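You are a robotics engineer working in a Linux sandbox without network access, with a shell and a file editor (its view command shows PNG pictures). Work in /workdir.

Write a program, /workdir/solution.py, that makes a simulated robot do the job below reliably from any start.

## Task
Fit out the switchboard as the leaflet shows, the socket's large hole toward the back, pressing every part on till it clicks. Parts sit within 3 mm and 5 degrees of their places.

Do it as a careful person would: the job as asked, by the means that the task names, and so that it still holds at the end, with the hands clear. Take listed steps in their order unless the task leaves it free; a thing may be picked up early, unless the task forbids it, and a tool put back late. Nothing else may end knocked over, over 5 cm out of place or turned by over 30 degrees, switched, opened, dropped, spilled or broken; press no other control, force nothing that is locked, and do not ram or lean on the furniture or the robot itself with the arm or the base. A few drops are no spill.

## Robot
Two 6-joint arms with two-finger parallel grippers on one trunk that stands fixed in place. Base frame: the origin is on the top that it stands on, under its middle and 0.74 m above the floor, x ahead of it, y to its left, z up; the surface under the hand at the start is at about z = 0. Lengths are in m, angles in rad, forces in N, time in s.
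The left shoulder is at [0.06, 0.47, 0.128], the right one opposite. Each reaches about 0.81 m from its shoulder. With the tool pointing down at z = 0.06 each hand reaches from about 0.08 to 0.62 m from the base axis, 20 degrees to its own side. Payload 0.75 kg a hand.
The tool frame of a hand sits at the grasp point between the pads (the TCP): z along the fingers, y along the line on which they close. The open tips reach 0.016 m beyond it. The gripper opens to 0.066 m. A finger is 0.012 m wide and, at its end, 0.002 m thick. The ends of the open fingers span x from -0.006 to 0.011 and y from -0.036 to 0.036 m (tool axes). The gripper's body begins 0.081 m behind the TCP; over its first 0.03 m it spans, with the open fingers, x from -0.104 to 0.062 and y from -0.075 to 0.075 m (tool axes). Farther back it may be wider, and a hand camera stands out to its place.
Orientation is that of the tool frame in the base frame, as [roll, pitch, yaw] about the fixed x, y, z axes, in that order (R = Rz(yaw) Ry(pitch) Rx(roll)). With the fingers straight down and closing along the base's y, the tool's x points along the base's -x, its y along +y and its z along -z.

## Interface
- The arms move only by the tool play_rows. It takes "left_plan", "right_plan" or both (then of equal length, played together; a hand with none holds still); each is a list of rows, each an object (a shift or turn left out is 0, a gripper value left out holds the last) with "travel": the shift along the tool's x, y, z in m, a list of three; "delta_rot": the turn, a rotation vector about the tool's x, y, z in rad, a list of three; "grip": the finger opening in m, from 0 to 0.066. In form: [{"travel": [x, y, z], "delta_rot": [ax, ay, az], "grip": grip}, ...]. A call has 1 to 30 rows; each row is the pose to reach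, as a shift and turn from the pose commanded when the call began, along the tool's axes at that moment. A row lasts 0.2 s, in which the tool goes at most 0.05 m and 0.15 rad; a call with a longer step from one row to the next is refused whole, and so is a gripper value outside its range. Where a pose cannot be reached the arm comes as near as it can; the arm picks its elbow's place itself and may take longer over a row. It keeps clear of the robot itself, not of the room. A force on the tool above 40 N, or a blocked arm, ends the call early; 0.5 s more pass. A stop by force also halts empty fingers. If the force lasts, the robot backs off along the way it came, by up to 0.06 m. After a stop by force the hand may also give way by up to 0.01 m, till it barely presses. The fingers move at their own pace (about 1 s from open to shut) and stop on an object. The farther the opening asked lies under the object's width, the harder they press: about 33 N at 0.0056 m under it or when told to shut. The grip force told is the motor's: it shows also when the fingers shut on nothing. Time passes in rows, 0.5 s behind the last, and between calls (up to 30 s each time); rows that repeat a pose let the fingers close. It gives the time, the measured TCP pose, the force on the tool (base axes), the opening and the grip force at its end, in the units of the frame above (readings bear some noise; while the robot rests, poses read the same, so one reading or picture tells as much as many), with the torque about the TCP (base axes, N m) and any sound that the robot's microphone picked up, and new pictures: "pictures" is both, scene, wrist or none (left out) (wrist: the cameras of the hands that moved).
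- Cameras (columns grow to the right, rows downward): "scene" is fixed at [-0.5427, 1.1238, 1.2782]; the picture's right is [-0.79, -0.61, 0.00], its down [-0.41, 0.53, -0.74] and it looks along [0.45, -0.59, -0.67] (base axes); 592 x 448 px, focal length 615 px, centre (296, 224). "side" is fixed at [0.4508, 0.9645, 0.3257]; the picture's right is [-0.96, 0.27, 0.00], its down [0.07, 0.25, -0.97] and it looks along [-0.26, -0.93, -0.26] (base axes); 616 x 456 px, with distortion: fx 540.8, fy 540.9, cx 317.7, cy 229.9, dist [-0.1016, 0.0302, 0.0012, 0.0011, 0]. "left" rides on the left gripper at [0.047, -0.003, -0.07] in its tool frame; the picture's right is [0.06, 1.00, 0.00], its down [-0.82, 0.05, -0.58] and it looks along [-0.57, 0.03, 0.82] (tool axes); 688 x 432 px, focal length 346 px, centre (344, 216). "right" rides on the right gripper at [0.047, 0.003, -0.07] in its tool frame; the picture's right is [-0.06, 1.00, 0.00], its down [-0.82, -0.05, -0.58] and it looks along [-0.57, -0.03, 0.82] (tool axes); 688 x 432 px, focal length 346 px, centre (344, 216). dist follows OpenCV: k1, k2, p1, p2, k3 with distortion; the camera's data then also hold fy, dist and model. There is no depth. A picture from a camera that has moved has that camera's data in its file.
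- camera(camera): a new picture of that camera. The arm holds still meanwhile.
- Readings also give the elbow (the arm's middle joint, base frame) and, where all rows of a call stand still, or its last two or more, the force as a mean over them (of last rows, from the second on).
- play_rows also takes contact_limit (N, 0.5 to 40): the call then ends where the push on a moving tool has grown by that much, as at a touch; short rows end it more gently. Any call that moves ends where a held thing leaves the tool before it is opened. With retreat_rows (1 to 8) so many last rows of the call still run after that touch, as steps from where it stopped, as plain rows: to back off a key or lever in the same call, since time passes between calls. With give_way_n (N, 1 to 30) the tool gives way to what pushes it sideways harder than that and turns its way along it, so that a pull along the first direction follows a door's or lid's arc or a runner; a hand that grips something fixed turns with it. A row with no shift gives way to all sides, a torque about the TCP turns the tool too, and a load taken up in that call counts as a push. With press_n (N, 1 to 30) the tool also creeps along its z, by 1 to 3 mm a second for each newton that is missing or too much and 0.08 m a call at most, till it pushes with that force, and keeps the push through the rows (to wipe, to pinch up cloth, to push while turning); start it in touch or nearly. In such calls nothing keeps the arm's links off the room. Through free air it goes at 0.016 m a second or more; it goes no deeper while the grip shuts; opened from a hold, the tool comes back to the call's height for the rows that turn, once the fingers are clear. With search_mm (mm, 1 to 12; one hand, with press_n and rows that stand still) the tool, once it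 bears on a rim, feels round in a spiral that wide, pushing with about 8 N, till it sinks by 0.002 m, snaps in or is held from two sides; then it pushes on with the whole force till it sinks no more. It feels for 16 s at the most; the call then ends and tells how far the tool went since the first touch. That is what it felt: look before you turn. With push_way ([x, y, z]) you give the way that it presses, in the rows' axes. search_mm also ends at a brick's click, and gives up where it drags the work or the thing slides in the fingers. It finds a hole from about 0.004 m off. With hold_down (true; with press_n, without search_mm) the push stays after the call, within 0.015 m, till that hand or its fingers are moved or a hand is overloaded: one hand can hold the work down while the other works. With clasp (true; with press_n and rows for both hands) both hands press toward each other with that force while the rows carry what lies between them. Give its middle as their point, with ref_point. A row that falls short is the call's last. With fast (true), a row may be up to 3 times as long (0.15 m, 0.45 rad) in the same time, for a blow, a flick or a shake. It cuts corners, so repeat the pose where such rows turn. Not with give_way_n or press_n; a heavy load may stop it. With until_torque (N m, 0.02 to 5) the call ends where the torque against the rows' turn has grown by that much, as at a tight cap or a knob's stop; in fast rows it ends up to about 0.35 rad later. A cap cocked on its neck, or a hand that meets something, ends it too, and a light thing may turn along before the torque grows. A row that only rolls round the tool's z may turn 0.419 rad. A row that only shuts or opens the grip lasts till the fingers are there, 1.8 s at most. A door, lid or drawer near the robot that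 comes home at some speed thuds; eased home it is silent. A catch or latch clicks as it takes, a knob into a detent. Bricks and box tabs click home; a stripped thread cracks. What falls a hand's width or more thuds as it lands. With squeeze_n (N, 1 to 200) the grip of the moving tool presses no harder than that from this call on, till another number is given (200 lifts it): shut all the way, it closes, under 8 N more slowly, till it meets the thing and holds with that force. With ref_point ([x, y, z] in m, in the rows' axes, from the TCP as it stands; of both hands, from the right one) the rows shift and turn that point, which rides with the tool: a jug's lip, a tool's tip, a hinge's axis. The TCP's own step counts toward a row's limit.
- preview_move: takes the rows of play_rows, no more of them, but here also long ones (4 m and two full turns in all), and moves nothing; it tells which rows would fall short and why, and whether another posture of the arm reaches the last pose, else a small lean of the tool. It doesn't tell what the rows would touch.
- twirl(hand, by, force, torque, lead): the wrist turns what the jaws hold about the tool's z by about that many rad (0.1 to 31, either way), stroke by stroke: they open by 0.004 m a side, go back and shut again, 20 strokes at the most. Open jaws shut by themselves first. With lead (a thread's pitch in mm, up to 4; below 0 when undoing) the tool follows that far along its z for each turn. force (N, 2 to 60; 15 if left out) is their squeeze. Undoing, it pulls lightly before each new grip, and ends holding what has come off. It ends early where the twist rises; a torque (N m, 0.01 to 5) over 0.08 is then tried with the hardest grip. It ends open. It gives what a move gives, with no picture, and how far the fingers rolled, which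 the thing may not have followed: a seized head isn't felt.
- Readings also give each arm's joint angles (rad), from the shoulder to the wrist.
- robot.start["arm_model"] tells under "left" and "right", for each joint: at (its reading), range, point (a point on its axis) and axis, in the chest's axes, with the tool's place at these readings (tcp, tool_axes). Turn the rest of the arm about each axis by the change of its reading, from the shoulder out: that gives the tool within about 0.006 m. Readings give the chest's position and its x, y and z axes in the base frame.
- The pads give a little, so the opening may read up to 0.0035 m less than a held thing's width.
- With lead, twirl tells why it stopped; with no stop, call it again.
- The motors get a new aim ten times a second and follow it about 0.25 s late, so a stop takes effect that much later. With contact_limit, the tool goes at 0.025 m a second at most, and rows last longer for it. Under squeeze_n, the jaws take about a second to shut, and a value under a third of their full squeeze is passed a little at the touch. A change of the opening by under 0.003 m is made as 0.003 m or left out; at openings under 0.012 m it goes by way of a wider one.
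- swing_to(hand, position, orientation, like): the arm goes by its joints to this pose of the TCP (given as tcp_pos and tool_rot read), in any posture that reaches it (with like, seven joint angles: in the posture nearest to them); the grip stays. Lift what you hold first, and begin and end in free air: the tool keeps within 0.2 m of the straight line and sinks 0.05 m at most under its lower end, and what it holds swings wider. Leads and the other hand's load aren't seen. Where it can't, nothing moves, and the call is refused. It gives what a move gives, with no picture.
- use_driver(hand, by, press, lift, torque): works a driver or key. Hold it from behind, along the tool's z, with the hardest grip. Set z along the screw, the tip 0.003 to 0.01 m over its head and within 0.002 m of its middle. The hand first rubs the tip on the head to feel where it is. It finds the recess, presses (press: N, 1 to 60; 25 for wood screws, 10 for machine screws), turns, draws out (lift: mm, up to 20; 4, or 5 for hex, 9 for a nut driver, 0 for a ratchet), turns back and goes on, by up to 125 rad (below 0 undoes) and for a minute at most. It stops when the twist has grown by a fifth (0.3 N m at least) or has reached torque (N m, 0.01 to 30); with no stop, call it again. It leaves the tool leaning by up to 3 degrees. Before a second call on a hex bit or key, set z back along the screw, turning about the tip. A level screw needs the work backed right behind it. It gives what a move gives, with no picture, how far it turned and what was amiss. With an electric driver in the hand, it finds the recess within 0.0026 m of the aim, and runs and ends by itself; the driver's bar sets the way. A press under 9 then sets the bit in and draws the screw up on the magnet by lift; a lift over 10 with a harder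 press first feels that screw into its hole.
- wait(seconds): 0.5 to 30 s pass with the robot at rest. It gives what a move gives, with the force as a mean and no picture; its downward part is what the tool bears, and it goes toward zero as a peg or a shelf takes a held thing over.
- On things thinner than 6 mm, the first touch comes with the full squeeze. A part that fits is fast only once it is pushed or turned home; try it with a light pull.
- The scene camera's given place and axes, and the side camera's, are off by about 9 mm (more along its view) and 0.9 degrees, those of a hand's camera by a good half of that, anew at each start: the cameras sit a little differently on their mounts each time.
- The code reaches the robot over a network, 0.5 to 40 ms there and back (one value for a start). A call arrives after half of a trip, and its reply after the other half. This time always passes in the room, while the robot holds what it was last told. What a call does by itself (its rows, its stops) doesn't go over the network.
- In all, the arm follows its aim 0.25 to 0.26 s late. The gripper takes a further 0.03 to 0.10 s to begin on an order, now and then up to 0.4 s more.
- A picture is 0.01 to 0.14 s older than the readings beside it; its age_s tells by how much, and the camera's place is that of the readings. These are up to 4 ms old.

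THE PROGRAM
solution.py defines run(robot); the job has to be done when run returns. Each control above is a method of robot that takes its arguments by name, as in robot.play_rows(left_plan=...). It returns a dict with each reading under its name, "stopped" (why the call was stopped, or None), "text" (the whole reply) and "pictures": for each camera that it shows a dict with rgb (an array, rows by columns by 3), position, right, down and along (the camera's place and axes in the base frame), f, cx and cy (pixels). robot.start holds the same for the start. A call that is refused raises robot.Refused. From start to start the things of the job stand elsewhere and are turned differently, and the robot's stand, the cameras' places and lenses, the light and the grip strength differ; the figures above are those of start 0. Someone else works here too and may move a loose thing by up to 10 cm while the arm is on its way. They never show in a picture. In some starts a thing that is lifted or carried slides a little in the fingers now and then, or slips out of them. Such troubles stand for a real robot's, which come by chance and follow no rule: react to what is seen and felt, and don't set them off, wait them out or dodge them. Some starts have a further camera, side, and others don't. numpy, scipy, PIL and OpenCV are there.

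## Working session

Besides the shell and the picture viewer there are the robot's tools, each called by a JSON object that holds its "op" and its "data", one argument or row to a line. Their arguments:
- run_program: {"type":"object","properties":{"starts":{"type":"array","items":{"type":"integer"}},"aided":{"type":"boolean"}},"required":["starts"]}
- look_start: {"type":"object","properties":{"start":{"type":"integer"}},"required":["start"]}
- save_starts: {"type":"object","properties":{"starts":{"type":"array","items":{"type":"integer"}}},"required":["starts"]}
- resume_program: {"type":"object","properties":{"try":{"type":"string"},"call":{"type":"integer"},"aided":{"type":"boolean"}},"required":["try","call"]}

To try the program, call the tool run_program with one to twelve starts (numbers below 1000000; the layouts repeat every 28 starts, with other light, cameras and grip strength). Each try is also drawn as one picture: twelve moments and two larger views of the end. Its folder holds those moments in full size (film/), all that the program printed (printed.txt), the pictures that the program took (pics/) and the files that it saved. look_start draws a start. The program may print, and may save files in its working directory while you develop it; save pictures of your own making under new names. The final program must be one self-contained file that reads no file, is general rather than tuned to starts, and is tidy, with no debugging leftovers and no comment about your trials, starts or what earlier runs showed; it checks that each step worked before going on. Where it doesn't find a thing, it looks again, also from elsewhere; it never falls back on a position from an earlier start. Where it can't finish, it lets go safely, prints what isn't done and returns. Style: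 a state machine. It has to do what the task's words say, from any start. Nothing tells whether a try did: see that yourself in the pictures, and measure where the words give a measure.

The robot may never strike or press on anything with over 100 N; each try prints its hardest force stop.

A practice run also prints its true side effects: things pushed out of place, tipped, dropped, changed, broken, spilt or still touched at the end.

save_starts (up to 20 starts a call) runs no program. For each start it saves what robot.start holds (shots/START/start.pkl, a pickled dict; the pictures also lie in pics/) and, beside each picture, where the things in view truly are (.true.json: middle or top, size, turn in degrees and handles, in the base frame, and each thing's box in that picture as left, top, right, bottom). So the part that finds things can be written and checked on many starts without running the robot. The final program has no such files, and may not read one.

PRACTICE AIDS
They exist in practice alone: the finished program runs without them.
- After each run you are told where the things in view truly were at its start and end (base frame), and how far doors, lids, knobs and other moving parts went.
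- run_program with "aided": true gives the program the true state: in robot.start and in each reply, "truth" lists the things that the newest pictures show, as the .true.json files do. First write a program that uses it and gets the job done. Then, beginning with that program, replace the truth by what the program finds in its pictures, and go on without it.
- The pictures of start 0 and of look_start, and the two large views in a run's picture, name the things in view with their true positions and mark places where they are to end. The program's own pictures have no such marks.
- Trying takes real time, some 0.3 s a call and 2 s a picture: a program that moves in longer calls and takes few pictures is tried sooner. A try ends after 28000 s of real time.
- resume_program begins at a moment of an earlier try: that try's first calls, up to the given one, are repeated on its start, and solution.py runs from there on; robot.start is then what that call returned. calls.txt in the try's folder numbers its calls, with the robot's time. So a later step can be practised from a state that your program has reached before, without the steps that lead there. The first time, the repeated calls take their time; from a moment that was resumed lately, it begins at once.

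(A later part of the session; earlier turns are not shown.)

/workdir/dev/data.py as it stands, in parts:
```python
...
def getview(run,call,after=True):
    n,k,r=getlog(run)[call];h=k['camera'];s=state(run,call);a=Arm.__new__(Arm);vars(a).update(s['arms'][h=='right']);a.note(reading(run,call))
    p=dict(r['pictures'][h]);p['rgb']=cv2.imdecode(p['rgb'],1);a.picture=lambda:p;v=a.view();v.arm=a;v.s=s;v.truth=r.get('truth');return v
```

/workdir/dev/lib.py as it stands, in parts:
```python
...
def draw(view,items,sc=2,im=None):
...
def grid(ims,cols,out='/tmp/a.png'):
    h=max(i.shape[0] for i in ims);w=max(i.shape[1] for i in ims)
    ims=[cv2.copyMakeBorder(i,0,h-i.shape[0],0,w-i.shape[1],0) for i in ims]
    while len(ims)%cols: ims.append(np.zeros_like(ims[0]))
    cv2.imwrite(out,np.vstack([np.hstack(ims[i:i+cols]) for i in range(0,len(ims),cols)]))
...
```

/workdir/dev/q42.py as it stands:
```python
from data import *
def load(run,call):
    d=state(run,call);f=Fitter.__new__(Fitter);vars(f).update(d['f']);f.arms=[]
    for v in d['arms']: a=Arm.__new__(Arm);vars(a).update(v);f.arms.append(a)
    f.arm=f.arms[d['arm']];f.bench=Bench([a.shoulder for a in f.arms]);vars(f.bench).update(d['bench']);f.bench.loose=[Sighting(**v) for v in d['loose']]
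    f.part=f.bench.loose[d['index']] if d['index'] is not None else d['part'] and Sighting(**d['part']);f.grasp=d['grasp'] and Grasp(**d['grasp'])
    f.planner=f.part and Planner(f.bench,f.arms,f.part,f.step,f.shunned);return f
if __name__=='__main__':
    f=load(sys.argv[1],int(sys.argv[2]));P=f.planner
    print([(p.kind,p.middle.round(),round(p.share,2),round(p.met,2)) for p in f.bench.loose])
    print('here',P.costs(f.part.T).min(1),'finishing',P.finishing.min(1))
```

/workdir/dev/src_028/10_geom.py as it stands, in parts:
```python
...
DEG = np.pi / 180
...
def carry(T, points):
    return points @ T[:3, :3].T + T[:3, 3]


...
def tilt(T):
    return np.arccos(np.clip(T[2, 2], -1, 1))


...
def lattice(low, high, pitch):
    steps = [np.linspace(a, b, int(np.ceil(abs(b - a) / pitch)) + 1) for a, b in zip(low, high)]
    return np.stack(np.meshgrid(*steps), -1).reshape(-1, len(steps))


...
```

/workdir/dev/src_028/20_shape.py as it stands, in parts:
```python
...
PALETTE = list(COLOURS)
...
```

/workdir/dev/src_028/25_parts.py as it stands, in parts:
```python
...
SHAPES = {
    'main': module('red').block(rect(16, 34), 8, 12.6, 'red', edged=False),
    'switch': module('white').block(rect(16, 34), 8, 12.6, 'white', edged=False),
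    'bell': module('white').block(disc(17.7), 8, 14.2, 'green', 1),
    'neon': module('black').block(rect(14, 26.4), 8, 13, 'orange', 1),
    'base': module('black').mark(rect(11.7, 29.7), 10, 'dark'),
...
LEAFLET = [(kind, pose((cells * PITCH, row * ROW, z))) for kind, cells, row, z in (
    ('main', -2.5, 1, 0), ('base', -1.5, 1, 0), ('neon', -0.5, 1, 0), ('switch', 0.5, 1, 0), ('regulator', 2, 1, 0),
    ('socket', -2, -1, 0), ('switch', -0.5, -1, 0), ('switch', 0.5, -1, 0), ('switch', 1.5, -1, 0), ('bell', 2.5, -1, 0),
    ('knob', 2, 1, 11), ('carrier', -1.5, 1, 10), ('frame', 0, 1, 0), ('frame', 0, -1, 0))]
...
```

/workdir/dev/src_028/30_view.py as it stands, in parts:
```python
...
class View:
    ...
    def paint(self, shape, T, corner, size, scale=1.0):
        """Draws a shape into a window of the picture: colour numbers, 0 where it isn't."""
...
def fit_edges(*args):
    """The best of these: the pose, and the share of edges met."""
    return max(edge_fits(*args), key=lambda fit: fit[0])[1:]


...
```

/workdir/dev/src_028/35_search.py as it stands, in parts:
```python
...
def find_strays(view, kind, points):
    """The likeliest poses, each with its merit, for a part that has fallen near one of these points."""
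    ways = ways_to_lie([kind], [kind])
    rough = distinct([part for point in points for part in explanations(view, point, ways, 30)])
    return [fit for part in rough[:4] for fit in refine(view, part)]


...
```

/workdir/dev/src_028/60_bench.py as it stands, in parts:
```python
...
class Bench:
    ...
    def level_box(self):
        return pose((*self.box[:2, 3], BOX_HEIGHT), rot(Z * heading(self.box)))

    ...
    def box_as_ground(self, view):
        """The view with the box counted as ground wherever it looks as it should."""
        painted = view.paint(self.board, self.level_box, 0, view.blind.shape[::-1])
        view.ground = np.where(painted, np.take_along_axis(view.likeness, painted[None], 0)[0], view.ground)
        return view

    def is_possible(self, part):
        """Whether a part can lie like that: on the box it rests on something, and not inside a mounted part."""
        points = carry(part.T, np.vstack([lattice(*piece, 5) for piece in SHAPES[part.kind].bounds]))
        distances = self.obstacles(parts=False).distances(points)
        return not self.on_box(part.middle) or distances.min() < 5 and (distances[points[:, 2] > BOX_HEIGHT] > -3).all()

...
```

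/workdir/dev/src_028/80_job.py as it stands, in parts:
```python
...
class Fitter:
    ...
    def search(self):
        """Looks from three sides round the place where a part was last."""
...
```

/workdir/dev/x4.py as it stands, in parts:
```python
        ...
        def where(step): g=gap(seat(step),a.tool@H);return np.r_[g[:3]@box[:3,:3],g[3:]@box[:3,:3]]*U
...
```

View /tmp/a.png

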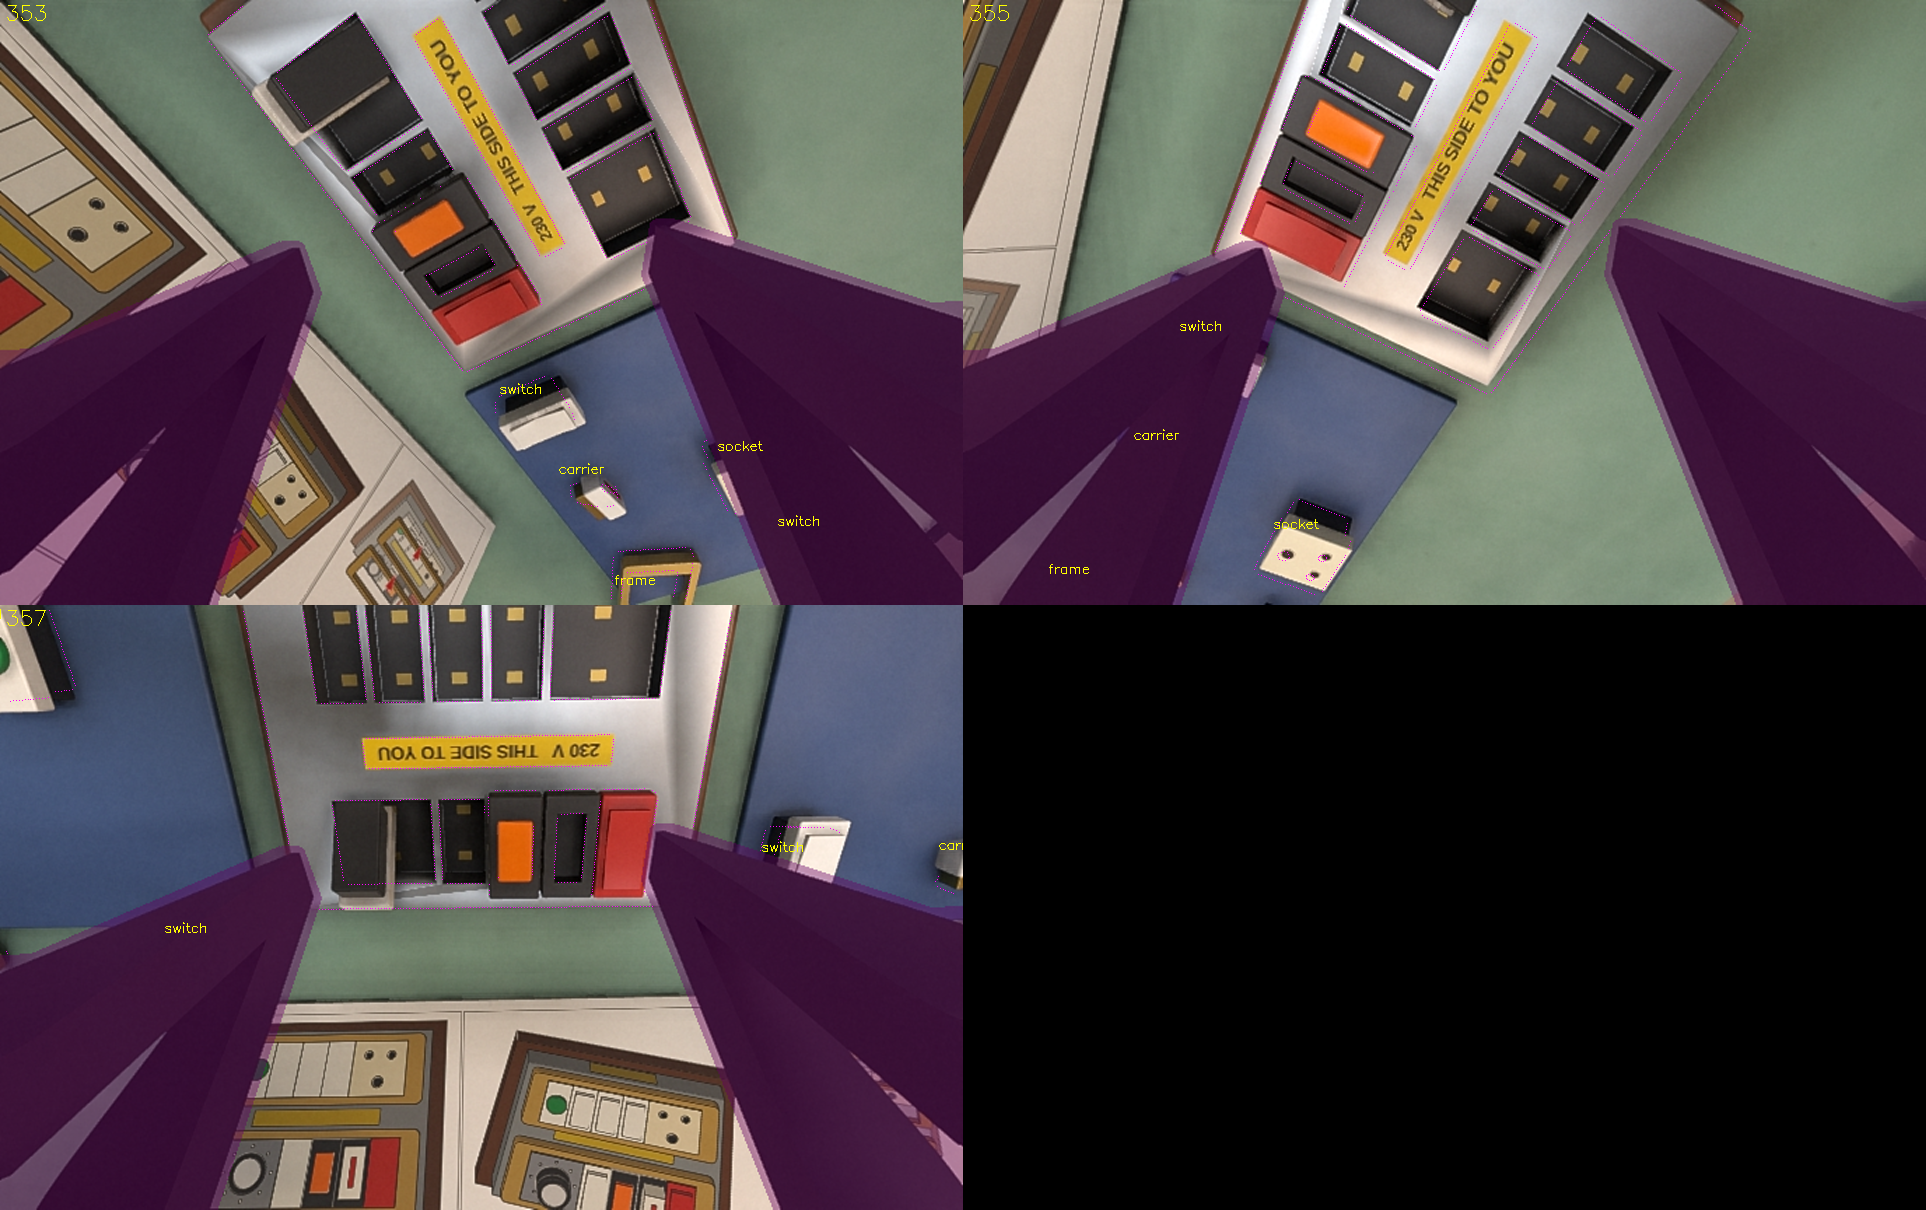

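```bash
cd /workdir/dev; cat src/30_view.py | sed -n 1,272p; cat data.py
```

```text
# ---------------------------------------------------------------- seeing

def log_colour(rgb):
    r, g, b = np.log(rgb + 12).transpose(2, 0, 1)
    return np.dstack([r - g, b - g, g])


def colour_cast(pictures):
    """How a camera's colours differ from COLOURS, told by the table top."""
    pixels = np.vstack([log_colour(cv2.blur(p['rgb'].astype(np.float32), (3, 3)))[::4, ::4].reshape(-1, 3)
                        for p in pictures])
    table = np.array(COLOURS['table'][0])
    found = table
    for width in (0.12, 0.08, 0.05):
        near = (abs(pixels - found) < (width, width, 0.5)).all(1)
        if near.sum() > 100:
            found = np.median(pixels[near], axis=0)
    return (found - table - (0, 0, 0.15)).astype(np.float32)


class View:
    """One picture of a hand camera, and where that camera was."""

    def __init__(self, picture, camera, cast):
        self.rgb = picture['rgb'].astype(np.float32)
        self.focal = picture['f']
        self.centre = np.array([picture['cx'], picture['cy']]) - 0.5
        self.camera, self.cast = camera, cast
        self.blind = np.zeros(self.rgb.shape[:2], np.uint8)
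        self.screens = []   # shapes, with their poses, that may hide what is looked for

    def pixels(self, points):
        local = carry(inv(self.camera), points)
        return local[..., :2] / np.maximum(local[..., 2:], 1) * self.focal + self.centre

    def ray(self, pixel):
        return self.camera[:3, :3] @ np.r_[(np.asarray(pixel) - self.centre) / self.focal, 1]

    def point_at(self, pixel, height):
        ray = self.ray(pixel)
        return self.camera[:3, 3] + ray * (height - self.camera[2, 3]) / min(ray[2], -1e-3)

    def sees(self, pixels):
        at = pixels.round().astype(int)
        seen = ((at > 3) & (at < np.array(self.blind.shape[::-1]) - 4)).all(1)
        seen[seen] = self.blind[at[seen, 1], at[seen, 0]] == 0
        return seen

    def cover(self, points, margin=3):
        """Leaves out the part of the picture that the hull of these points takes."""
        hull = cv2.convexHull(np.clip(self.pixels(points), -9999, 9999).round().astype(np.int32))
        cv2.fillConvexPoly(self.blind, hull, 1)
        cv2.polylines(self.blind, [hull], True, 1, 2 * margin + 1)

    def cover_shape(self, shape, T):
        for corners, _, _ in shape.pieces:
            self.cover(carry(T, corners))

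    @cached_property
    def likeness(self):
        """For each colour a map, from 0 to 1, of how well the pixels agree with it."""
        colour = log_colour(cv2.GaussianBlur(self.rgb, (0, 0), 0.7)) - self.cast
        maps = []
        for mean, spread in COLOURS.values():
            off = (colour - np.float32(mean)) / np.float32(spread)
            maps.append(1 / (1 + (np.einsum('ijk,ijk->ij', off, off) / 7) ** 3))
        return np.array(maps)

    @cached_property
    def ground(self):
        return self.likeness[:2].max(0)

    @cached_property
    def lines(self):
        """The picture's edges, one pixel wide and weighed by their steepness."""
        light = (np.sqrt(cv2.GaussianBlur(self.rgb, (0, 0), 0.8) + 20) * 200).astype(np.int16)
        dx, dy = (cv2.Sobel(light, cv2.CV_16S, *order) for order in ((1, 0), (0, 1)))
        steep = np.hypot(dx, dy).max(2)
        return (cv2.Canny(dx, dy, 150, 300, L2gradient=True) > 0) * steep ** 2 / (steep ** 2 + 300 ** 2)

    def paint(self, shape, T, corner, size, scale=1.0):
        """Draws a shape into a window of the picture: colour numbers, 0 where it isn't."""
        canvas = np.zeros(size[::-1], np.uint8)
        eye = carry(inv(T), self.camera[:3, 3])[2]
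        points = ((self.pixels(carry(T, shape.corners)) - corner + 0.5) * scale - 0.5) * 16
        points = np.clip(points, -1e5, 1e5).astype(np.int32)
        layers, first = [], 0
        for corners, colour, flat in shape.pieces:
            low, high = corners[0, 2], corners[-1, 2]
            if not flat or eye > high:
                layers.append((-max(low - eye, eye - high, 0), first, len(corners), colour))
            first += len(corners)
        for _, first, count, colour in sorted(layers):
            hull = cv2.convexHull(points[first:first + count])
            cv2.fillConvexPoly(canvas, hull, colour, shift=4)
        return canvas


def edge_spots(shape, T, view, pitch=3.0):
    """Spots on the outline and the marks that the view should show: their places, their edges'
    outward normals in the picture, and their colours."""
    a, b, face1, face2, bevel, colour, flat = shape.edges
    local = inv(view.camera) @ T
    eye = inv(local)[:3, 3]
    front1, front2 = ((eye - a) * face1).sum(1) > 0, ((eye - a) * face2).sum(1) > 0
    length = np.linalg.norm(view.pixels(carry(T, a)) - view.pixels(carry(T, b)), axis=1)
    count = np.where(np.where(flat, front1, front1 != front2), np.clip(length // pitch, 1, 150), 0).astype(int)
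    out = unit(np.cross(b - a, a - eye))
    out *= np.sign((out * (face2 + face1 * ~flat[:, None])).sum(1))[:, None]
    edge = np.repeat(np.arange(len(a)), count)
    along = (np.arange(len(edge)) - np.repeat(count.cumsum() - count, count) + 0.5) / count[edge]
    points = (a + bevel[:, None] * out)[edge] + (b - a)[edge] * along[:, None]
    pixels, normals = view.pixels(carry(T, points)), unit((out @ local[:3, :3].T)[edge, :2])
    keep = view.sees(pixels) & ((count[edge] < 5) | (np.minimum(along, 1 - along) * length[edge] > 2.5))
    for screen, place in view.screens:
        keep[keep] = ~screen.hides(carry(inv(place) @ T, points[keep]), carry(inv(place), view.camera[:3, 3]))
    if shape.pieces:
        keep[keep] = ~shape.hides(points[keep], eye)
        column, row = (pixels + 3 * normals)[keep].round().astype(int).T
        keep[keep] = view.paint(shape, T, 0, view.blind.shape[::-1])[row, column] != colour[edge[keep]]
    return carry(T, points[keep]), normals[keep], colour[edge[keep]]


def explained(shape, T, view):
    """How many pixels of the picture's edges lie on the shape's visible edges, inner ones included."""
    a, b, face1, face2, bevel, _, flat = shape.edges
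    eye = carry(inv(T), view.camera[:3, 3])
    front1, front2, bend = ((eye - a) * face1).sum(1) > 0, ((eye - a) * face2).sum(1) > 0, (face1 * face2).sum(1)
    front = np.where(flat, front1, (front1 != front2) | front1 & (bend < 0.5))
    out = unit(np.cross(b - a, a - eye))
    out *= np.sign((out * (face1 + face2)).sum(1))[:, None]
    out = np.where((front1 != front2)[:, None], out, unit(face1 + face2))
    count = (3 * np.linalg.norm(b - a, axis=1) + 1).astype(int) * front
    edge = np.repeat(np.arange(len(a)), count)
    core = a[edge] + (b - a)[edge] * ((np.arange(len(edge)) - (count.cumsum() - count)[edge] + 0.5) / count[edge])[:, None]
    visible = ~shape.hides(core + ((bevel / (1 + bend))[:, None] * (face1 + face2))[edge], eye)
    pixels = view.pixels(carry(T, (core + (bevel[:, None] * out)[edge])[visible]))
    columns, rows = pixels[view.sees(pixels)].round().astype(int).T
    drawn = np.zeros_like(view.blind)
    drawn[rows, columns] = 1
    return (view.lines * cv2.dilate(drawn, np.ones((3, 3)))).sum()


def edge_evidence(shape, T, views, reach, pitch=3.0):
    """For each edge spot: how it moves across its edge as the shape moves; and, every half pixel
    across the edge, how steeply the picture changes and how well the colours there suit this edge."""
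    steps = np.arange(-reach - 2, reach + 2.1, 0.5)
    evidence = [(np.zeros((0, 6)), *np.zeros((2, 0, len(steps) - 8)))]
    for view in views:
        points, normals, colours = edge_spots(shape, T, view, pitch)
        if not len(points):
            continue
        local = carry(inv(view.camera), points)
        way = np.c_[normals, -(normals * local[:, :2]).sum(1) / local[:, 2]] * view.focal / local[:, 2:]
        way = way @ view.camera[:3, :3].T
        line = (view.pixels(points)[:, None] + steps[:, None] * normals[:, None]).astype(np.float32)
        aside = (normals[:, None, ::-1] * (1, -1)).astype(np.float32)
        profile = sum(cv2.remap(view.rgb, line + k * aside, None, cv2.INTER_LINEAR, borderMode=cv2.BORDER_REPLICATE)
                      for k in (-1, 0, 1)) / 3
        slope = np.linalg.norm(profile[:, 5:-3] - profile[:, 3:-5], axis=2) / np.sqrt(profile[:, 4:-4].mean(2) / 100 + 0.2)
        at = np.clip(line.round().astype(int), 0, np.array(view.blind.shape[::-1]) - 1)
        like = view.likeness[colours[:, None], at[..., 1], at[..., 0]]
        evidence.append((np.c_[way, np.cross(points - T[:3, 3], way)], slope, like[:, :-8] * (1 - 0.7 * like[:, 8:])))
    return [np.vstack(column) for column in zip(*evidence)]


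def seek_edges(shape, T, views, stiffness, reach):
    """Poses near T at which most edge spots fall on edges, looked for by random tries; from one to
    the next, colour counts less."""
    motion, slope, like = edge_evidence(shape, T, views, reach, 5)
    if len(motion) < 8:
        return
    motion, slope, like = (column[::len(motion) // 150 + 1] for column in (motion, slope, like))
    random = np.random.default_rng(0)
    for trust in (0.9, 0.7, 0.4, 0.0):
        suits, best = slope / (slope + 12) * (1 - trust + trust * like), np.zeros((1, 6))
        for width in (reach / 2, reach / 5, reach / 10 + 0.5, 1.0):
            spread = np.linalg.cholesky(np.linalg.inv(stiffness + motion.T @ motion / len(motion) / width ** 2 * 3))
            tries = np.vstack([best, np.repeat(best, 1600 // len(best), 0) + random.normal(size=(1600, 6)) @ spread.T])
            blur = 0.4 * width + 0.6
            soft = cv2.GaussianBlur(cv2.dilate(suits, np.ones((1, 2 * int(blur) + 1))), (4 * int(blur) + 1, 1), blur)
            at = np.clip((tries @ motion.T + reach) * 2 + 0.5, 0, 4 * reach).astype(int)
            scores = soft[np.arange(len(motion)), at].mean(1) - 0.004 * ((tries @ stiffness) * tries).sum(1)
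            best = tries[np.argsort(-scores)[:20]]
        yield moved(T, best[0, :3], best[0, 3:])


def settle_on_edges(shape, T, views, stiffness, prior):
    """Draws a shape onto the nearest edges. Gives a score, the pose and the share of edges met."""
    steps = np.arange(-5, 5.1, 0.5)
    for spread in (2, 1.5, 1, 1):
        motion, slope, like = edge_evidence(shape, T, views, 6)
        if len(motion) < 12:
            return -1.0, prior, 0.0
        peaks = (slope[:, 2:-2] >= slope[:, 3:-1]) & (slope[:, 2:-2] > slope[:, 1:-3])
        score = peaks * (slope / (slope + 12) * (0.12 + like))[:, 2:-2] * np.exp(-0.5 * (steps / spread) ** 2)
        rows, best = np.arange(len(score)), score.argmax(1)
        before, peak, after = (slope[rows, best + k] for k in (0, 2, 4))
        offset = steps[best] + np.clip((before - after) / (2 * (before - 2 * peak + after) - 1e-6), -0.5, 0.5)
        clear, step = (score.max(1) > 0.003) * peak ** 2 / (peak ** 2 + 64), np.zeros(6)
        for _ in range(4):
            weighted = motion.T * clear / (1 + ((offset - motion @ step) / (0.6 * spread)) ** 2)
            step = np.linalg.solve(stiffness + weighted @ motion, stiffness @ gap(T, prior) + weighted @ offset)
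        T = moved(T, step[:3], step[3:])
    met, strayed = clear * (abs(offset - motion @ step) < 0.9), gap(prior, T)
    return np.mean(met * (0.6 + 0.4 * like[rows, best + 2])) - 0.004 * strayed @ stiffness @ strayed, T, met.mean()


def edge_fits(shape, T, views, leeway, reach=12, axes=np.eye(3)):
    """Ways to move a shape onto its edges in the views; they may be up to `reach` pixels away. The
    leeway (mm and degrees, in the given axes) holds it back."""
    scaled = np.kron(np.eye(2), axes) / (np.array(leeway) * (1, 1, 1, DEG, DEG, DEG))
    stiffness = scaled @ scaled.T
    starts = [T, *seek_edges(shape, T, views, stiffness, reach)]
    return [settle_on_edges(shape, start, views, stiffness, T) for start in starts]


def fit_edges(*args):
    """The best of these: the pose, and the share of edges met."""
    return max(edge_fits(*args), key=lambda fit: fit[0])[1:]


class Window:
    """A shrunken part of a view in which painted shapes are compared with the colours seen."""

    def __init__(self, view, point, radius, pixels_per_mm=0.8, slide=np.inf):
        self.view, self.slide = view, slide
        per_mm = view.focal / max(carry(inv(view.camera), point)[2], 50)
        self.shrink = max(1, round(per_mm / pixels_per_mm))
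        self.side = 2 * int(radius * per_mm * 1.15 / self.shrink)
        self.corner = (view.pixels(point) - self.side * self.shrink / 2).round()
        self.per_mm = per_mm / self.shrink
        self.seen = self._cut(1 - view.blind.astype(np.float32))
        self.ground = self._cut(view.ground)
        self.gains = {}

    def _cut(self, image):
        full = self.side * self.shrink
        part = cv2.warpAffine(image, np.c_[np.eye(2), -self.corner], (full, full), flags=cv2.INTER_NEAREST)
        return cv2.resize(part, (self.side, self.side), interpolation=cv2.INTER_AREA)

    def gain(self, colour):
        """What a pixel earns if it is painted this colour (0: if it borders on the shape)."""
        if colour not in self.gains:
            if colour:
                like = self._cut(self.view.likeness[colour])
                self.gains[colour] = (1.6 * like - 0.6 - 0.6 * self.ground) * self.seen
            else:
                self.gains[colour] = 0.5 * (self.ground - 1) * self.seen
        return self.gains[colour]

    def match(self, shape, T):
        """Slides the painted shape over the window. Gives the score (mm2), its share of the best
        possible one, and the pose moved to where it fits."""
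        view = self.view
        canvas = view.paint(shape, T, self.corner, (self.side, self.side), 1 / self.shrink)
        border = cv2.dilate(canvas, np.ones((5, 5))) > 0
        x, y, w, h = cv2.boundingRect(border.astype(np.uint8))
        if not w:
            return -np.inf, 0.0, T
        canvas, border = canvas[y:y + h, x:x + w], border[y:y + h, x:x + w]
        scores = sum(cv2.matchTemplate(self.gain(colour), ((canvas == colour) & border).astype(np.float32), cv2.TM_CCORR)
                     for colour in np.unique(canvas))
        middle = carry(T, shape.middle)
        centred = self.side / 2 - (view.pixels(middle) - self.corner) / self.shrink + (x, y)
        rows, columns = np.ogrid[:scores.shape[0], :scores.shape[1]]
        astray = np.hypot(columns - centred[0], rows - centred[1]) - self.slide * self.per_mm
        _, score, _, at = cv2.minMaxLoc(scores - 100 * np.maximum(astray, 0))
        there = view.point_at(view.pixels(middle) + (np.array(at) - (x, y)) * self.shrink, middle[2])
        return score / self.per_mm ** 2, score / np.count_nonzero(canvas), moved(T, there - middle)


from lib import *
def campose(p): return pose(np.array(p['position'])*1e3,Rotation.from_matrix(np.array([p['right'],p['down'],p['along']]).T).as_matrix())
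def toolpose(r,h): return pose(np.array(r[h+'_tcp_pos'])*1e3,Rotation.from_euler('xyz',r[h+'_tool_rot']).as_matrix())
def shoulder(st,h): return (np.array(st['arm_model'][h]['point'][1])+st['chest position'])*1e3
def boxtruth(st):
    b=[t for t in st['truth'] if t['name']=='switchboard box'][0]
    return pose(np.array(b['centre'])*1e3+(0,0,19),rot([0,0,np.radians(b['yaw'])]))
def views(sel=None):
    CAL=pickle.load(open('/tmp/cal.pkl','rb'));cur=None
    for (f,h),(sh,M,cast,e,S) in CAL.items():
        if f!=cur: log=pickle.load(open(f,'rb'));cur=f
        st=log[0][2];W=boxtruth(st);G=np.eye(4)
        if S:
            B=true_tool(sh,S[0][0],e)@S[0][1];a=np.arctan2(*(W[:3,3]-sh)[1::-1])-np.arctan2(*(B[:3,3]-sh)[1::-1])
            e=e.copy();e[0]-=a
        for i,(n,k,r) in enumerate(log):
            if h not in r.get('pictures',{}) or i==0 or r[h+'_opening']<.06 or ('21' in f and i>54) or (sel and not sel(f,h,i)): continue
            tool=true_tool(sh,joints_for(sh,toolpose(r,h)),e);v=View(r['pictures'][h],tool@M,cast);cover_fingers(v,tool,r[h+'_opening']*1e3)
            v.tag=f'{f[12:-8]}{h[0]}{i}';v.truth=[t for t in r.get('truth',[]) if t['name'] in NAMES];v.box=W;v.tool=tool;v.cal=bool(S)
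            yield v
def mkview(o):
    v=View(dict(rgb=o['rgb'],f=345.9,cx=344,cy=216),o['cam'],o['cast']);v.blind=o['blind'].astype(np.uint8);return v
def crop(v,S,T,txt='',n=250):
    u=v.pixels(carry(T,S.corners));c=(u.min(0)+u.max(0))/2;k=n/(np.ptp(u,axis=0).max()*1.2)
    M=np.array([[k,0,n/2-k*c[0]],[0,k,n/2-k*c[1]]]);im=cv2.warpAffine((255*(v.rgb[:,:,::-1]/255)**.75).astype(np.uint8),M,(n,n),flags=cv2.INTER_CUBIC)
    P=edge_spots(S,T,v,4/k)[0]
    for q in v.pixels(P)@M[:,:2].T+M[:,2]: cv2.circle(im,tuple(q.round().astype(int)),0,(255,0,255),-1)
    cv2.putText(im,txt,(2,12),0,.42,(0,255,255));return im
def rundir(r): return sorted(glob.glob('/workdir/runs/%s*'%r),key=len)[0]
def readlog(f,pics=True):
    out=[]
    with open(f if f.endswith('.pkl') else rundir(f)+'/log.pkl','rb') as h:
        while True:
            try: n,k,r=pickle.load(h)
            except (EOFError,pickle.UnpicklingError): return out
            if pics:
                for p in r.get('pictures',{}).values(): p['rgb']=cv2.imdecode(p['rgb'],1)
            out.append((n,k,r))

def state(run,call):
    """The latest checkpoint at or before a call."""
    d=rundir(run);fs=sorted(glob.glob(d+'/states/*.pkl'),key=lambda f:(int(os.path.basename(f).split('_')[0]),os.path.getmtime(f)))
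    return pickle.load(open([f for f in fs if int(os.path.basename(f).split('_')[0])<=call][-1],'rb'))
_logs={}
def getlog(run):
    if run not in _logs: _logs[run]={r['call']:(n,k,r) for n,k,r in readlog(run,False)}
    return _logs[run]
def reading(run,call):
    L=getlog(run)
    while 'left_tcp_pos' not in L[call][2]: call-=1
    return L[call][2]
def getview(run,call,after=True):
    n,k,r=getlog(run)[call];h=k['camera'];s=state(run,call);a=Arm.__new__(Arm);vars(a).update(s['arms'][h=='right']);a.note(reading(run,call))
    p=dict(r['pictures'][h]);p['rgb']=cv2.imdecode(p['rgb'],1);a.picture=lambda:p;v=a.view();v.arm=a;v.s=s;v.truth=r.get('truth');return v
```

```bash
cd /workdir/runs; grep -H "LOST\|TROUBLE" 01[89]_*/notes.txt 02[0-5]_*/notes.txt | grep -v FORCED | grep LOST | head -60; ls -d 0{18,19,20,21,22,23,24,25}_* | wc -l
```

```text
019_start8/notes.txt:[270]    LOST at [255.5 262.6  90.5]
019_start8/notes.txt:[320]    LOST at [259.9 357.3 100.1]
023_start14/notes.txt:[482]    LOST at [330.1  -3.2  84.9]
023_start14/notes.txt:[544]    LOST at [330.8 -39.3  85.9]
023_start14/notes.txt:[726]    LOST at [254.6  -8.   83.9]
023_start16/notes.txt:[157]    LOST at [331.2  37.2  85.1]
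023_start16/notes.txt:[252]    LOST at [331.5  -3.2  87. ]
023_start16/notes.txt:[698]    LOST at [ 291.7 -166.2   90.5]
023_start16/notes.txt:[1208]    LOST at [155.9 -82.3  98.5]
023_start17/notes.txt:[124]    LOST at [333.5  70.6  85. ]
023_start17/notes.txt:[356]    LOST at [335.7 -31.2  83.2]
023_start17/notes.txt:[489]    LOST at [256.8  23.8  86. ]
023_start18/notes.txt:[84]    LOST at [335.2  63.7  89.9]
023_start18/notes.txt:[157]    LOST at [337.2  38.4  86.8]
023_start18/notes.txt:[663]    LOST at [260.6   6.1  80.7]
023_start19/notes.txt:[168]    LOST at [340.3  19.   87.5]
023_start19/notes.txt:[313]    LOST at [340.1 -33.4  94.5]
023_start19/notes.txt:[492]    LOST at [265.5  14.   86.1]
023_start19/notes.txt:[553]    LOST at [265.7  -6.6  86.2]
023_start19/notes.txt:[855]    LOST at [264.4   5.8  83.7]
023_start22/notes.txt:[250]    LOST at [335.9 -87.7  86.1]
023_start22/notes.txt:[357]    LOST at [262.  -32.8  86.6]
023_start22/notes.txt:[472]    LOST at [261.3 -74.2  85. ]
023_start24/notes.txt:[149]    LOST at [334.6  17.3  84.8]
023_start24/notes.txt:[255]    LOST at [333.4  -8.1  85.1]
023_start24/notes.txt:[434]    LOST at [334.7 -43.   83.6]
023_start26/notes.txt:[198]    LOST at [339.5  -8.2  86.3]
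023_start26/notes.txt:[309]    LOST at [338.  -39.6  87.3]
023_start26/notes.txt:[374]    LOST at [262.   51.2  83.2]
023_start26/notes.txt:[474]    LOST at [262.7  16.   85.4]
023_start26/notes.txt:[602]    LOST at [263.1 -22.6  85.7]
023_start26/notes.txt:[814]    LOST at [336.6 -40.8  96.1]
024_start10/notes.txt:[167]    LOST at [ 386.7 -201.1   79.5]
024_start21/notes.txt:[98]    LOST at [111.5 108.6 136.5]
025_start35/notes.txt:[289]    LOST at [ 135.2 -281.5   85.1]
025_start35/notes.txt:[312]    LOST at [ 132.6 -273.    75.6]
50
```

```bash
cd /workdir/runs; grep -h "peck\|near " 02[45]_*/notes.txt | grep peck | python3 -c "
import sys,re,numpy as np
z=[]
for l in sys.stdin:
    m=re.search(r'from \[(.*?)\]',l);z.append(float(m.group(1).split()[2]))
z=np.array(z);print(len(z),np.percentile(z,[0,1,10,50,90,99,100]))
"; grep -c . 025_start28/notes.txt; sed -n 20,75p 025_start28/notes.txt
```

```text
329 [ 8.2   9.54 11.4  17.3  18.82 21.1  27.4 ]
574
[37]    find_box 0.96
[37]    box [284.7  21.7  55.6]
[39]    find_box 0.89
[39]    box [271.6  17.3  35.6]
[41]    find_box 0.96
[41]    box [275.4  16.2  37.3]
[43]    find_box 0.97
[43]    box [273.3  17.6  31.6]
[43]    errors [[-20.7   1.4 -15.8  78.8  -9.1  31.3  -0.6   2.2   3.5]
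 [-28.6  13.8 -27.2 131.3  43.2  58.2   1.5  -0.5   2.1]] 2.471975877780821
[43] == SURVEY 0 main right t=0 wall=109
[70]    sheet [440.  35.] 1.9999999999999996 0.43498886
[70]    loose frame(378,406 t1 0.56) frame(383,-362 t4 0.54) socket(257,260 t5 0.79) regulator(257,-304 t0 0.88) switch(258,-145 t0 0.73) base(257,-242 t5 0.75) switch(353,148 t0 0.74) switch(241,367 t83 0.76) switch(402,-160 t88 0.75) neon(257,195 t3 0.44) bell(255,-192 t4 0.72) main(255,326 t11 0.72) carrier(354,240 t79 0.66) knob(167,-385 t4 0.77)
[70] == CHOOSE 0 main left t=0 wall=206
[70] == INSPECT 0 main left t=0 wall=206
[73]    examine main t84 22971 0.57; main t7 81817 0.97; main t0 93944 0.97;
[73]    close main [256.8 326.1  19.8] tilt 0 share 0.82 met 0.97 | true main [-3.8  4.9  0.2] t0 y-90
[73] == PLAN 0 main left t=0 wall=226
[73]    plan cost 3.4 (here 0.9, direct 3.4)
[74] == PICK 0 main left t=171 wall=228
[76]    second look [-0.2 -0.1 -0.4 -0.1  0.  -0. ] 0.95
[79]    at grasp [-0.3  0.9 -0.7  0.  -0.2  0. ] 59.0
[80]    width 44.0 45.0
[81] == CARRY 0 main left t=181 wall=240
[82]    hold [-0.7  0.1 -0.2 -0.  -0.1  0.1] 0.97 | true main [-3.2  5.   1.8] t0 y-90
[82] == ALIGN 0 main left t=0 wall=242
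[86]    hold [ 0.1  0.1 -0.1 -0.   0.1  0. ] 0.92 | true main [-3.1  4.   1.2] t0 y90
[86]    box [ 0.7  0.2  0.2 -0.1  0.1  0.3] 0.83
[86] == INSERT 0 main left t=0 wall=256
[88]    hold [-0.1  0.1  0.2 -0.  -0.1  0. ] 0.94 | true main [-3.   4.   1.2] t0 y90
[88]    box [ 0.2  0.2  0.6 -0.3  0.2  0.1] 0.85
[90]    near [0.1 0.6]
[91]    peck [-0.5 -0.3] [-0.6  0.1 10.1] from [ 0.3  0.4 19.2  0.  -0.2  0. ] [-2.5  2.9  4.5]
[91] == PRESS 0 main left t=198 wall=274
[92]    push 0 [ 0.6  0.6  9.1 -0.1 -0.  -0.1] [-1.9  1.6  7.2]
[93]    push 4 [ 0.6  0.7  5.2 -0.1 -0.  -0.1] [-0.1  0.5  7.8]
[94]    push 4 [ 0.6  0.8  4.2 -0.1 -0.1 -0.1] [-0.7  0.7 12.3]
[95]    heard snap
[95]    push 8 [ 0.7  0.8 -0.8 -0.2 -0.1 -0.1] [ 0.7 -0.4 11.2]
[99] == VERIFY 0 main left t=206 wall=286
[101]    box [-0.3 -0.2  0.5 -0.3  0.2 -0.1] 0.83
[101]    seated [ 0.3  0.  -1.1  0.   0.   0. ] 0.98 | true main [-2.7  4.5  0.1] t0 y90
[101] == CHOOSE 0 main left t=0 wall=288
[101] == INSPECT 1 base left t=0 wall=288
[106]    examine neon t92 30850 0.55; base t88 43892 0.66; base t0 117542 0.87;
[106]    close base [ 255.2 -241.1   19.7] tilt 0 share 0.77 met 0.87 | true base [-2.2  2.1 -0.7] t0 y-90
[106] == PLAN 1 base right t=0 wall=302
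[106]    plan cost 4.0 (here 0.5, direct 4.0)
[107] == PICK 1 base right t=222 wall=304
[109]    second look [-0.1  1.1  0.8  0.1 -0.   0.3] 0.73
[112]    at grasp [ 0.3  0.6  0.2 -0.3 -0.1 -0. ] 59.0
[113]    width 44.0 45.0
[114] == CARRY 1 base right t=231 wall=314
[115]    hold [-0.2 -0.1 -0.4 -0.  -0.2  0.1] 0.89 | true base [-2.1  1.7 -3.2] t0 y-90
[115] == ALIGN 1 base right t=0 wall=316
[119]    hold [ 0.  -0.  -0.1 -0.   0.1  0. ] 0.90 | true base [-2.   5.8  0.9] t0 y90
```

```bash
cd /workdir/dev; cat > q60.py <<'E'
from q42 import *
run='028_start56';f=load(run,357);b=f.bench;ims=[]
seat=b.level_box@LEAFLET[4][1]
for c in (353,355,357):
  for mode in (0,1):
    v=getview(run,c)
    box,met=fit_edges(b.board,b.level_box,[v],(3,3,1,.4,.4,1.5));b.box=box
    b.box_as_ground(v)
    if mode:
        painted=v.paint(b.board,b.level_box,0,v.blind.shape[::-1])
        v.ground=np.where(painted==PALETTE.index('pocket') if 'pocket' in PALETTE else painted==PALETTE.index('black'),0.3*v.ground,v.ground)
    pts=carry(b.level_box,lattice((-70,-45,0),(70,45,0),50))
    fits=sorted(find_strays(v,'switch',pts),key=lambda f:-f[0])
    print(c,mode,['(%d,%d,%d t%d %.2f %.2f %d %s)'%(*p.middle,tilt(p.T)/DEG,p.share,p.met,m,b.is_possible(p)) for m,p in fits[:4]])
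    ims.append(draw(v,[(SHAPES['switch'],p.T,'') for m,p in fits[:1]],1.2))
print(PALETTE)
grid(ims,2)
E
python3 q60.py; grep -B3 -A3 "from \[.* 27.4 " ../runs/02[45]_*/notes.txt | cut -c1-200; cat src/25_parts.py
```

```text
353 0 ['(287,64,53 t45 0.31 0.66 9789 True)', '(340,-43,46 t115 0.17 0.46 8600 True)', '(244,-5,59 t78 0.13 0.70 7165 True)', '(338,-43,49 t83 0.14 0.50 7158 True)']
353 1 ['(323,-19,61 t179 0.39 0.67 26981 True)', '(323,-19,61 t179 0.39 0.67 26873 True)', '(324,-19,60 t179 0.40 0.66 26291 True)', '(324,-19,60 t179 0.39 0.66 25910 True)']
355 0 ['(258,0,43 t84 0.23 0.74 15690 True)', '(258,0,43 t84 0.23 0.73 15606 True)', '(258,0,43 t84 0.23 0.71 15008 True)', '(258,0,43 t84 0.23 0.68 14508 True)']
355 1 ['(263,0,41 t108 0.45 0.83 35549 True)', '(258,0,43 t84 0.43 0.73 28218 True)', '(259,-41,44 t84 0.41 0.61 27817 True)', '(258,0,43 t84 0.43 0.70 27116 True)']
357 0 ['(330,-41,46 t106 0.15 0.81 8583 True)', '(286,67,52 t20 0.32 0.52 8567 True)', '(287,67,50 t17 0.32 0.52 8471 True)', '(287,68,49 t17 0.32 0.52 8363 True)']
357 1 ['(333,35,50 t179 0.28 0.84 19285 False)', '(330,33,54 t148 0.36 0.84 18596 False)', '(331,33,53 t147 0.36 0.81 17781 False)', '(331,33,53 t147 0.36 0.78 17684 False)']
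['table', 'board', 'white', 'ivory', 'grey', 'steel', 'chrome', 'black', 'dark', 'red', 'orange', 'gold', 'yellow', 'green', 'wood']
../runs/024_start10/notes.txt-[537]    near [3.6 2.4]
../runs/024_start10/notes.txt-[540]    near [3.6 1.8]
../runs/024_start10/notes.txt-[543]    near [4.7 1.6]
../runs/024_start10/notes.txt:[544]    peck [-2. -2.] [ 3.4 -0.  14.4] from [-0.4 -3.1 27.4  0.3 -0.1 -0.1] [-2.1  2.4  6.3]
../runs/024_start10/notes.txt-[545] == INSERT 6 switch left t=916 wall=1056
../runs/024_start10/notes.txt-[547]    hold [ 0.  -0.  -0.   0.   0.   0.1] 0.95 | true switch [-5.2 -1.6  0.6] t1 y90
../runs/024_start10/notes.txt-[547]    box [ 0.2 -0.2  0.4 -0.   0.1  0. ] 0.86
PITCH = 22.5        # from one pocket to the next
ROW = 37.9          # from the middle of the box to the middle of a row
BOX_HEIGHT = 38.0


def module(colour, cells=1):
    """A body for the pocket below z = 0, and a faceplate above it."""
    return (Shape().block(rect(18.5 + PITCH * (cells - 1), 37.3), -15, 2, 'black')
            .block(rect(22.1 * cells, 45), 0, 10, colour, 0.9))


def frame():
    shape = Shape().walls(rect(165, 58), 0, 9, 'gold', 0.4).walls(rect(135.6, 46.2)[::-1], 0, 9, 'gold')
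    for side in (-1, 1):
        shape.block(rect(165, 5.9, 0, side * 26.05), 0, 9, 'gold', edged=False)
        shape.block(rect(14.7, 58, side * 75.15, 0), 0, 9, 'gold', edged=False)
    return shape


def regulator():
    shape = module('grey', 2).block(disc(5.4, corners=12), 8, 19.4, 'gold')
    for dot in disc(36, corners=8):
        shape.mark(disc(2.8, *dot, 6), 10, 'white')
    return shape


SHAPES = {
    'main': module('red').block(rect(16, 34), 8, 12.6, 'red', edged=False),
    'switch': module('white').block(rect(16, 34), 8, 12.6, 'white', edged=False),
    'bell': module('white').block(disc(17.7), 8, 14.2, 'green', 1),
    'neon': module('black').block(rect(14, 26.4), 8, 13, 'orange', 1),
    'base': module('black').mark(rect(11.7, 29.7), 10, 'dark'),
    'regulator': regulator(),
    'socket': (module('ivory', 2).mark(disc(7.3, 0, 11.2, 12), 10, 'black')
               .mark(disc(5.3, 9.3, -10.5, 12), 10, 'black').mark(disc(5.3, -9.3, -10.5, 12), 10, 'black')),
    'knob': Shape().block(disc(28), 0, 14.7, 'black', 0.55).mark(disc(20.5), 15.4, 'chrome'),
    'carrier': (Shape().block(rect(10.4, 28.4), -7, 2, 'gold').block(rect(16, 34), 0, 14, 'white', 1.6)
                .mark(rect(4, 20), 14.2, 'red')),
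    'frame': frame(),
}

# The leaflet's steps: what goes where in the box's frame (x to the right, y to the back, z = 0 on its top).
LEAFLET = [(kind, pose((cells * PITCH, row * ROW, z))) for kind, cells, row, z in (
    ('main', -2.5, 1, 0), ('base', -1.5, 1, 0), ('neon', -0.5, 1, 0), ('switch', 0.5, 1, 0), ('regulator', 2, 1, 0),
    ('socket', -2, -1, 0), ('switch', -0.5, -1, 0), ('switch', 0.5, -1, 0), ('switch', 1.5, -1, 0), ('bell', 2.5, -1, 0),
    ('knob', 2, 1, 11), ('carrier', -1.5, 1, 10), ('frame', 0, 1, 0), ('frame', 0, -1, 0))]


@cache
def board(done):
    """The box with the parts of these steps on it."""
    shape = Shape().block(rect(199.4, 155.5), -BOX_HEIGHT, -21, 'wood', 2.5).block(rect(175, 138.8), -21, 0, 'steel')
    shape.mark(rect(99.8, 11.8), 0.3, 'yellow')
    for step, (kind, seat) in enumerate(LEAFLET):
        if step in done:
            shape.add(SHAPES[kind], seat[:3, 3])
        elif step < 10:
            shape.mark(rect(SHAPES[kind].size[0] - 2.9 + 0.4 * (SHAPES[kind].size[0] > 30), 38.1, *seat[:2, 3]), 0, 'black')
    return shape
```

```bash
cd /workdir/dev; awk -F'[][]' '$2>=470 && $2<=580' ../runs/024_start10/notes.txt | cut -c1-170
```

```text
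[471]    near [2.6 0.4]
[472]    peck [-0.5 -0.2] [ 2.9  1.6 15. ] from [ 0.2 -2.4 18.5  1.7  0.1 -0.1] [ 2.7 -9.5  2. ]
[473] == INSERT 6 switch left t=826 wall=903
[475]    hold [ 0.  -0.  -0.1 -0.   0.1  0.1] 0.95 | true switch [-5.4 -1.3  0.3] t2 y90
[475]    box [ 0.2  0.   0.4 -0.1  0.1  0. ] 0.81
[477]    near [6.1 2.2]
[480]    near [2.2 1.8]
[483]    near [3.7 1.6]
[484]    peck [-1.  -0.6] [ 3.6  2.4 14.8] from [ 1.  -3.1 17.8  1.3  0.2 -0. ] [ 1.8 -5.6 -0.4]
[485] == INSERT 6 switch left t=840 wall=927
[487]    hold [-0.  -0.   0.  -0.   0.1  0.1] 0.91 | true switch [-5.5 -1.6  0.1] t2 y90
[487]    box [-0.3  0.2  0.5 -0.   0.1  0. ] 0.85
[489]    near [2.7 1.8]
[492]    near [4.1 3.1]
[495]    near [3.  2.1]
[496]    peck [-1.3 -0.9] [ 3.4  1.9 16.4] from [ 1.2 -2.1 20.1  1.6  0.  -0.1] [ 4.3 -9.9  0. ]
[497] == INSERT 6 switch left t=855 wall=950
[499]    hold [ 0.   0.  -0.1  0.   0.1  0.1] 0.96 | true switch [-5.1 -2.   0.9] t2 y90
[499]    box [ 0.4 -0.   0.2 -0.1  0.3 -0. ] 0.82
[501]    near [4.7 0.5]
[504]    near [0.8 1.6]
[507]    near [2.3 3.5]
[508]    peck [-2.  -1.2] [ 1.6  3.3 14.9] from [ 2.2 -0.7 15.6  1.5  0.1  0.4] [ 2.6 -8.2  2.6]
[509] == INSERT 6 switch left t=870 wall=975
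[511]    hold [-0.1 -0.   0.2  0.   0.1  0.1] 0.96 | true switch [-5.9 -2.2  0.9] t1 y90
[511]    box [-0.1  0.   0.3 -0.   0.3  0. ] 0.85
[513]    near [2.1 3.1]
[516]    near [3.2 3.3]
[519]    near [3.4 2.2]
[520]    peck [-2.  -1.7] [ 2.4  2.1 14.2] from [ 0.6 -1.8 25.1  0.7 -0.3  0.1] [ 1.9 -4.  14. ]
[521] == INSERT 6 switch left t=885 wall=1001
[523]    hold [ 0.1  0.  -0.2  0.   0.1  0.1] 0.97 | true switch [-5.1 -2.2  0.4] t2 y90
[523]    box [-0.  -0.2  0.1 -0.   0.2  0. ] 0.85
[525]    near [2.6 2.6]
[528]    near [2.8 4.1]
[531]    near [2.2 1. ]
[532]    peck [-2. -2.] [ 2.   0.2 16.1] from [-1.  -0.6 17.   1.7  0.2 -0.1] [ 2.6 -6.4 -0.3]
[533] == INSERT 6 switch left t=900 wall=1029
[535]    hold [-0.1 -0.   0.1  0.   0.   0.1] 0.94 | true switch [-5.1 -2.3  0.7] t1 y90
[535]    box [-0.   0.2  0.3  0.   0.1 -0. ] 0.80
[537]    near [3.6 2.4]
[540]    near [3.6 1.8]
[543]    near [4.7 1.6]
[544]    peck [-2. -2.] [ 3.4 -0.  14.4] from [-0.4 -3.1 27.4  0.3 -0.1 -0.1] [-2.1  2.4  6.3]
[545] == INSERT 6 switch left t=916 wall=1056
[547]    hold [ 0.  -0.  -0.   0.   0.   0.1] 0.95 | true switch [-5.2 -1.6  0.6] t1 y90
[547]    box [ 0.2 -0.2  0.4 -0.   0.1  0. ] 0.86
[549]    near [4.3 2.2]
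[552]    near [2.5 1.4]
[555]    near [3.6 1.1]
[556]    peck [-2. -2.] [ 3.1  1.5 15.5] from [-0.9 -2.  16.4  1.4  0.4  0.3] [ 0.9 -4.6 -0.3]
[557] == INSERT 6 switch left t=930 wall=1079
[559]    hold [-0.   0.   0.1  0.   0.   0.1] 0.96 | true switch [-5.5 -2.2  0.2] t1 y90
[559]    box [-0.3  0.3  0.4 -0.   0.2 -0. ] 0.84
[561]    near [4.3 1.4]
[564]    near [2.7 3.7]
[567]    near [2.6 0.8]
[568]    peck [-2. -2.] [ 2.4  0.2 14.5] from [-1.2 -1.  17.8  1.7  0.4  0.4] [ 2.8 -8.7  2.4]
[569] == INSERT 6 switch left t=944 wall=1103
[569] TROUBLE the switch does not enter
[569] == RECOVER 6 switch left t=944 wall=1103
[571] == CARRY 6 switch left t=947 wall=1107
[572]    hold [-0.   0.   0.1 -0.  -0.   0. ] 0.95 | true switch [-5.8 -1.5  1.2] t1 y90
[572] == SET_DOWN 6 switch left t=0 wall=1112
[574]    hold [ 0.1 -0.  -0.1 -0.  -0.2 -0. ] 0.90 | true switch [-4.3 -1.3 -0.2] t0 y0
[576]    put down [ 0.8 -1.4  0.1 -0.1 -0.2  0. ] [0.5 0.6 9.4]
[580] == INSPECT 6 switch left t=963 wall=1132
```

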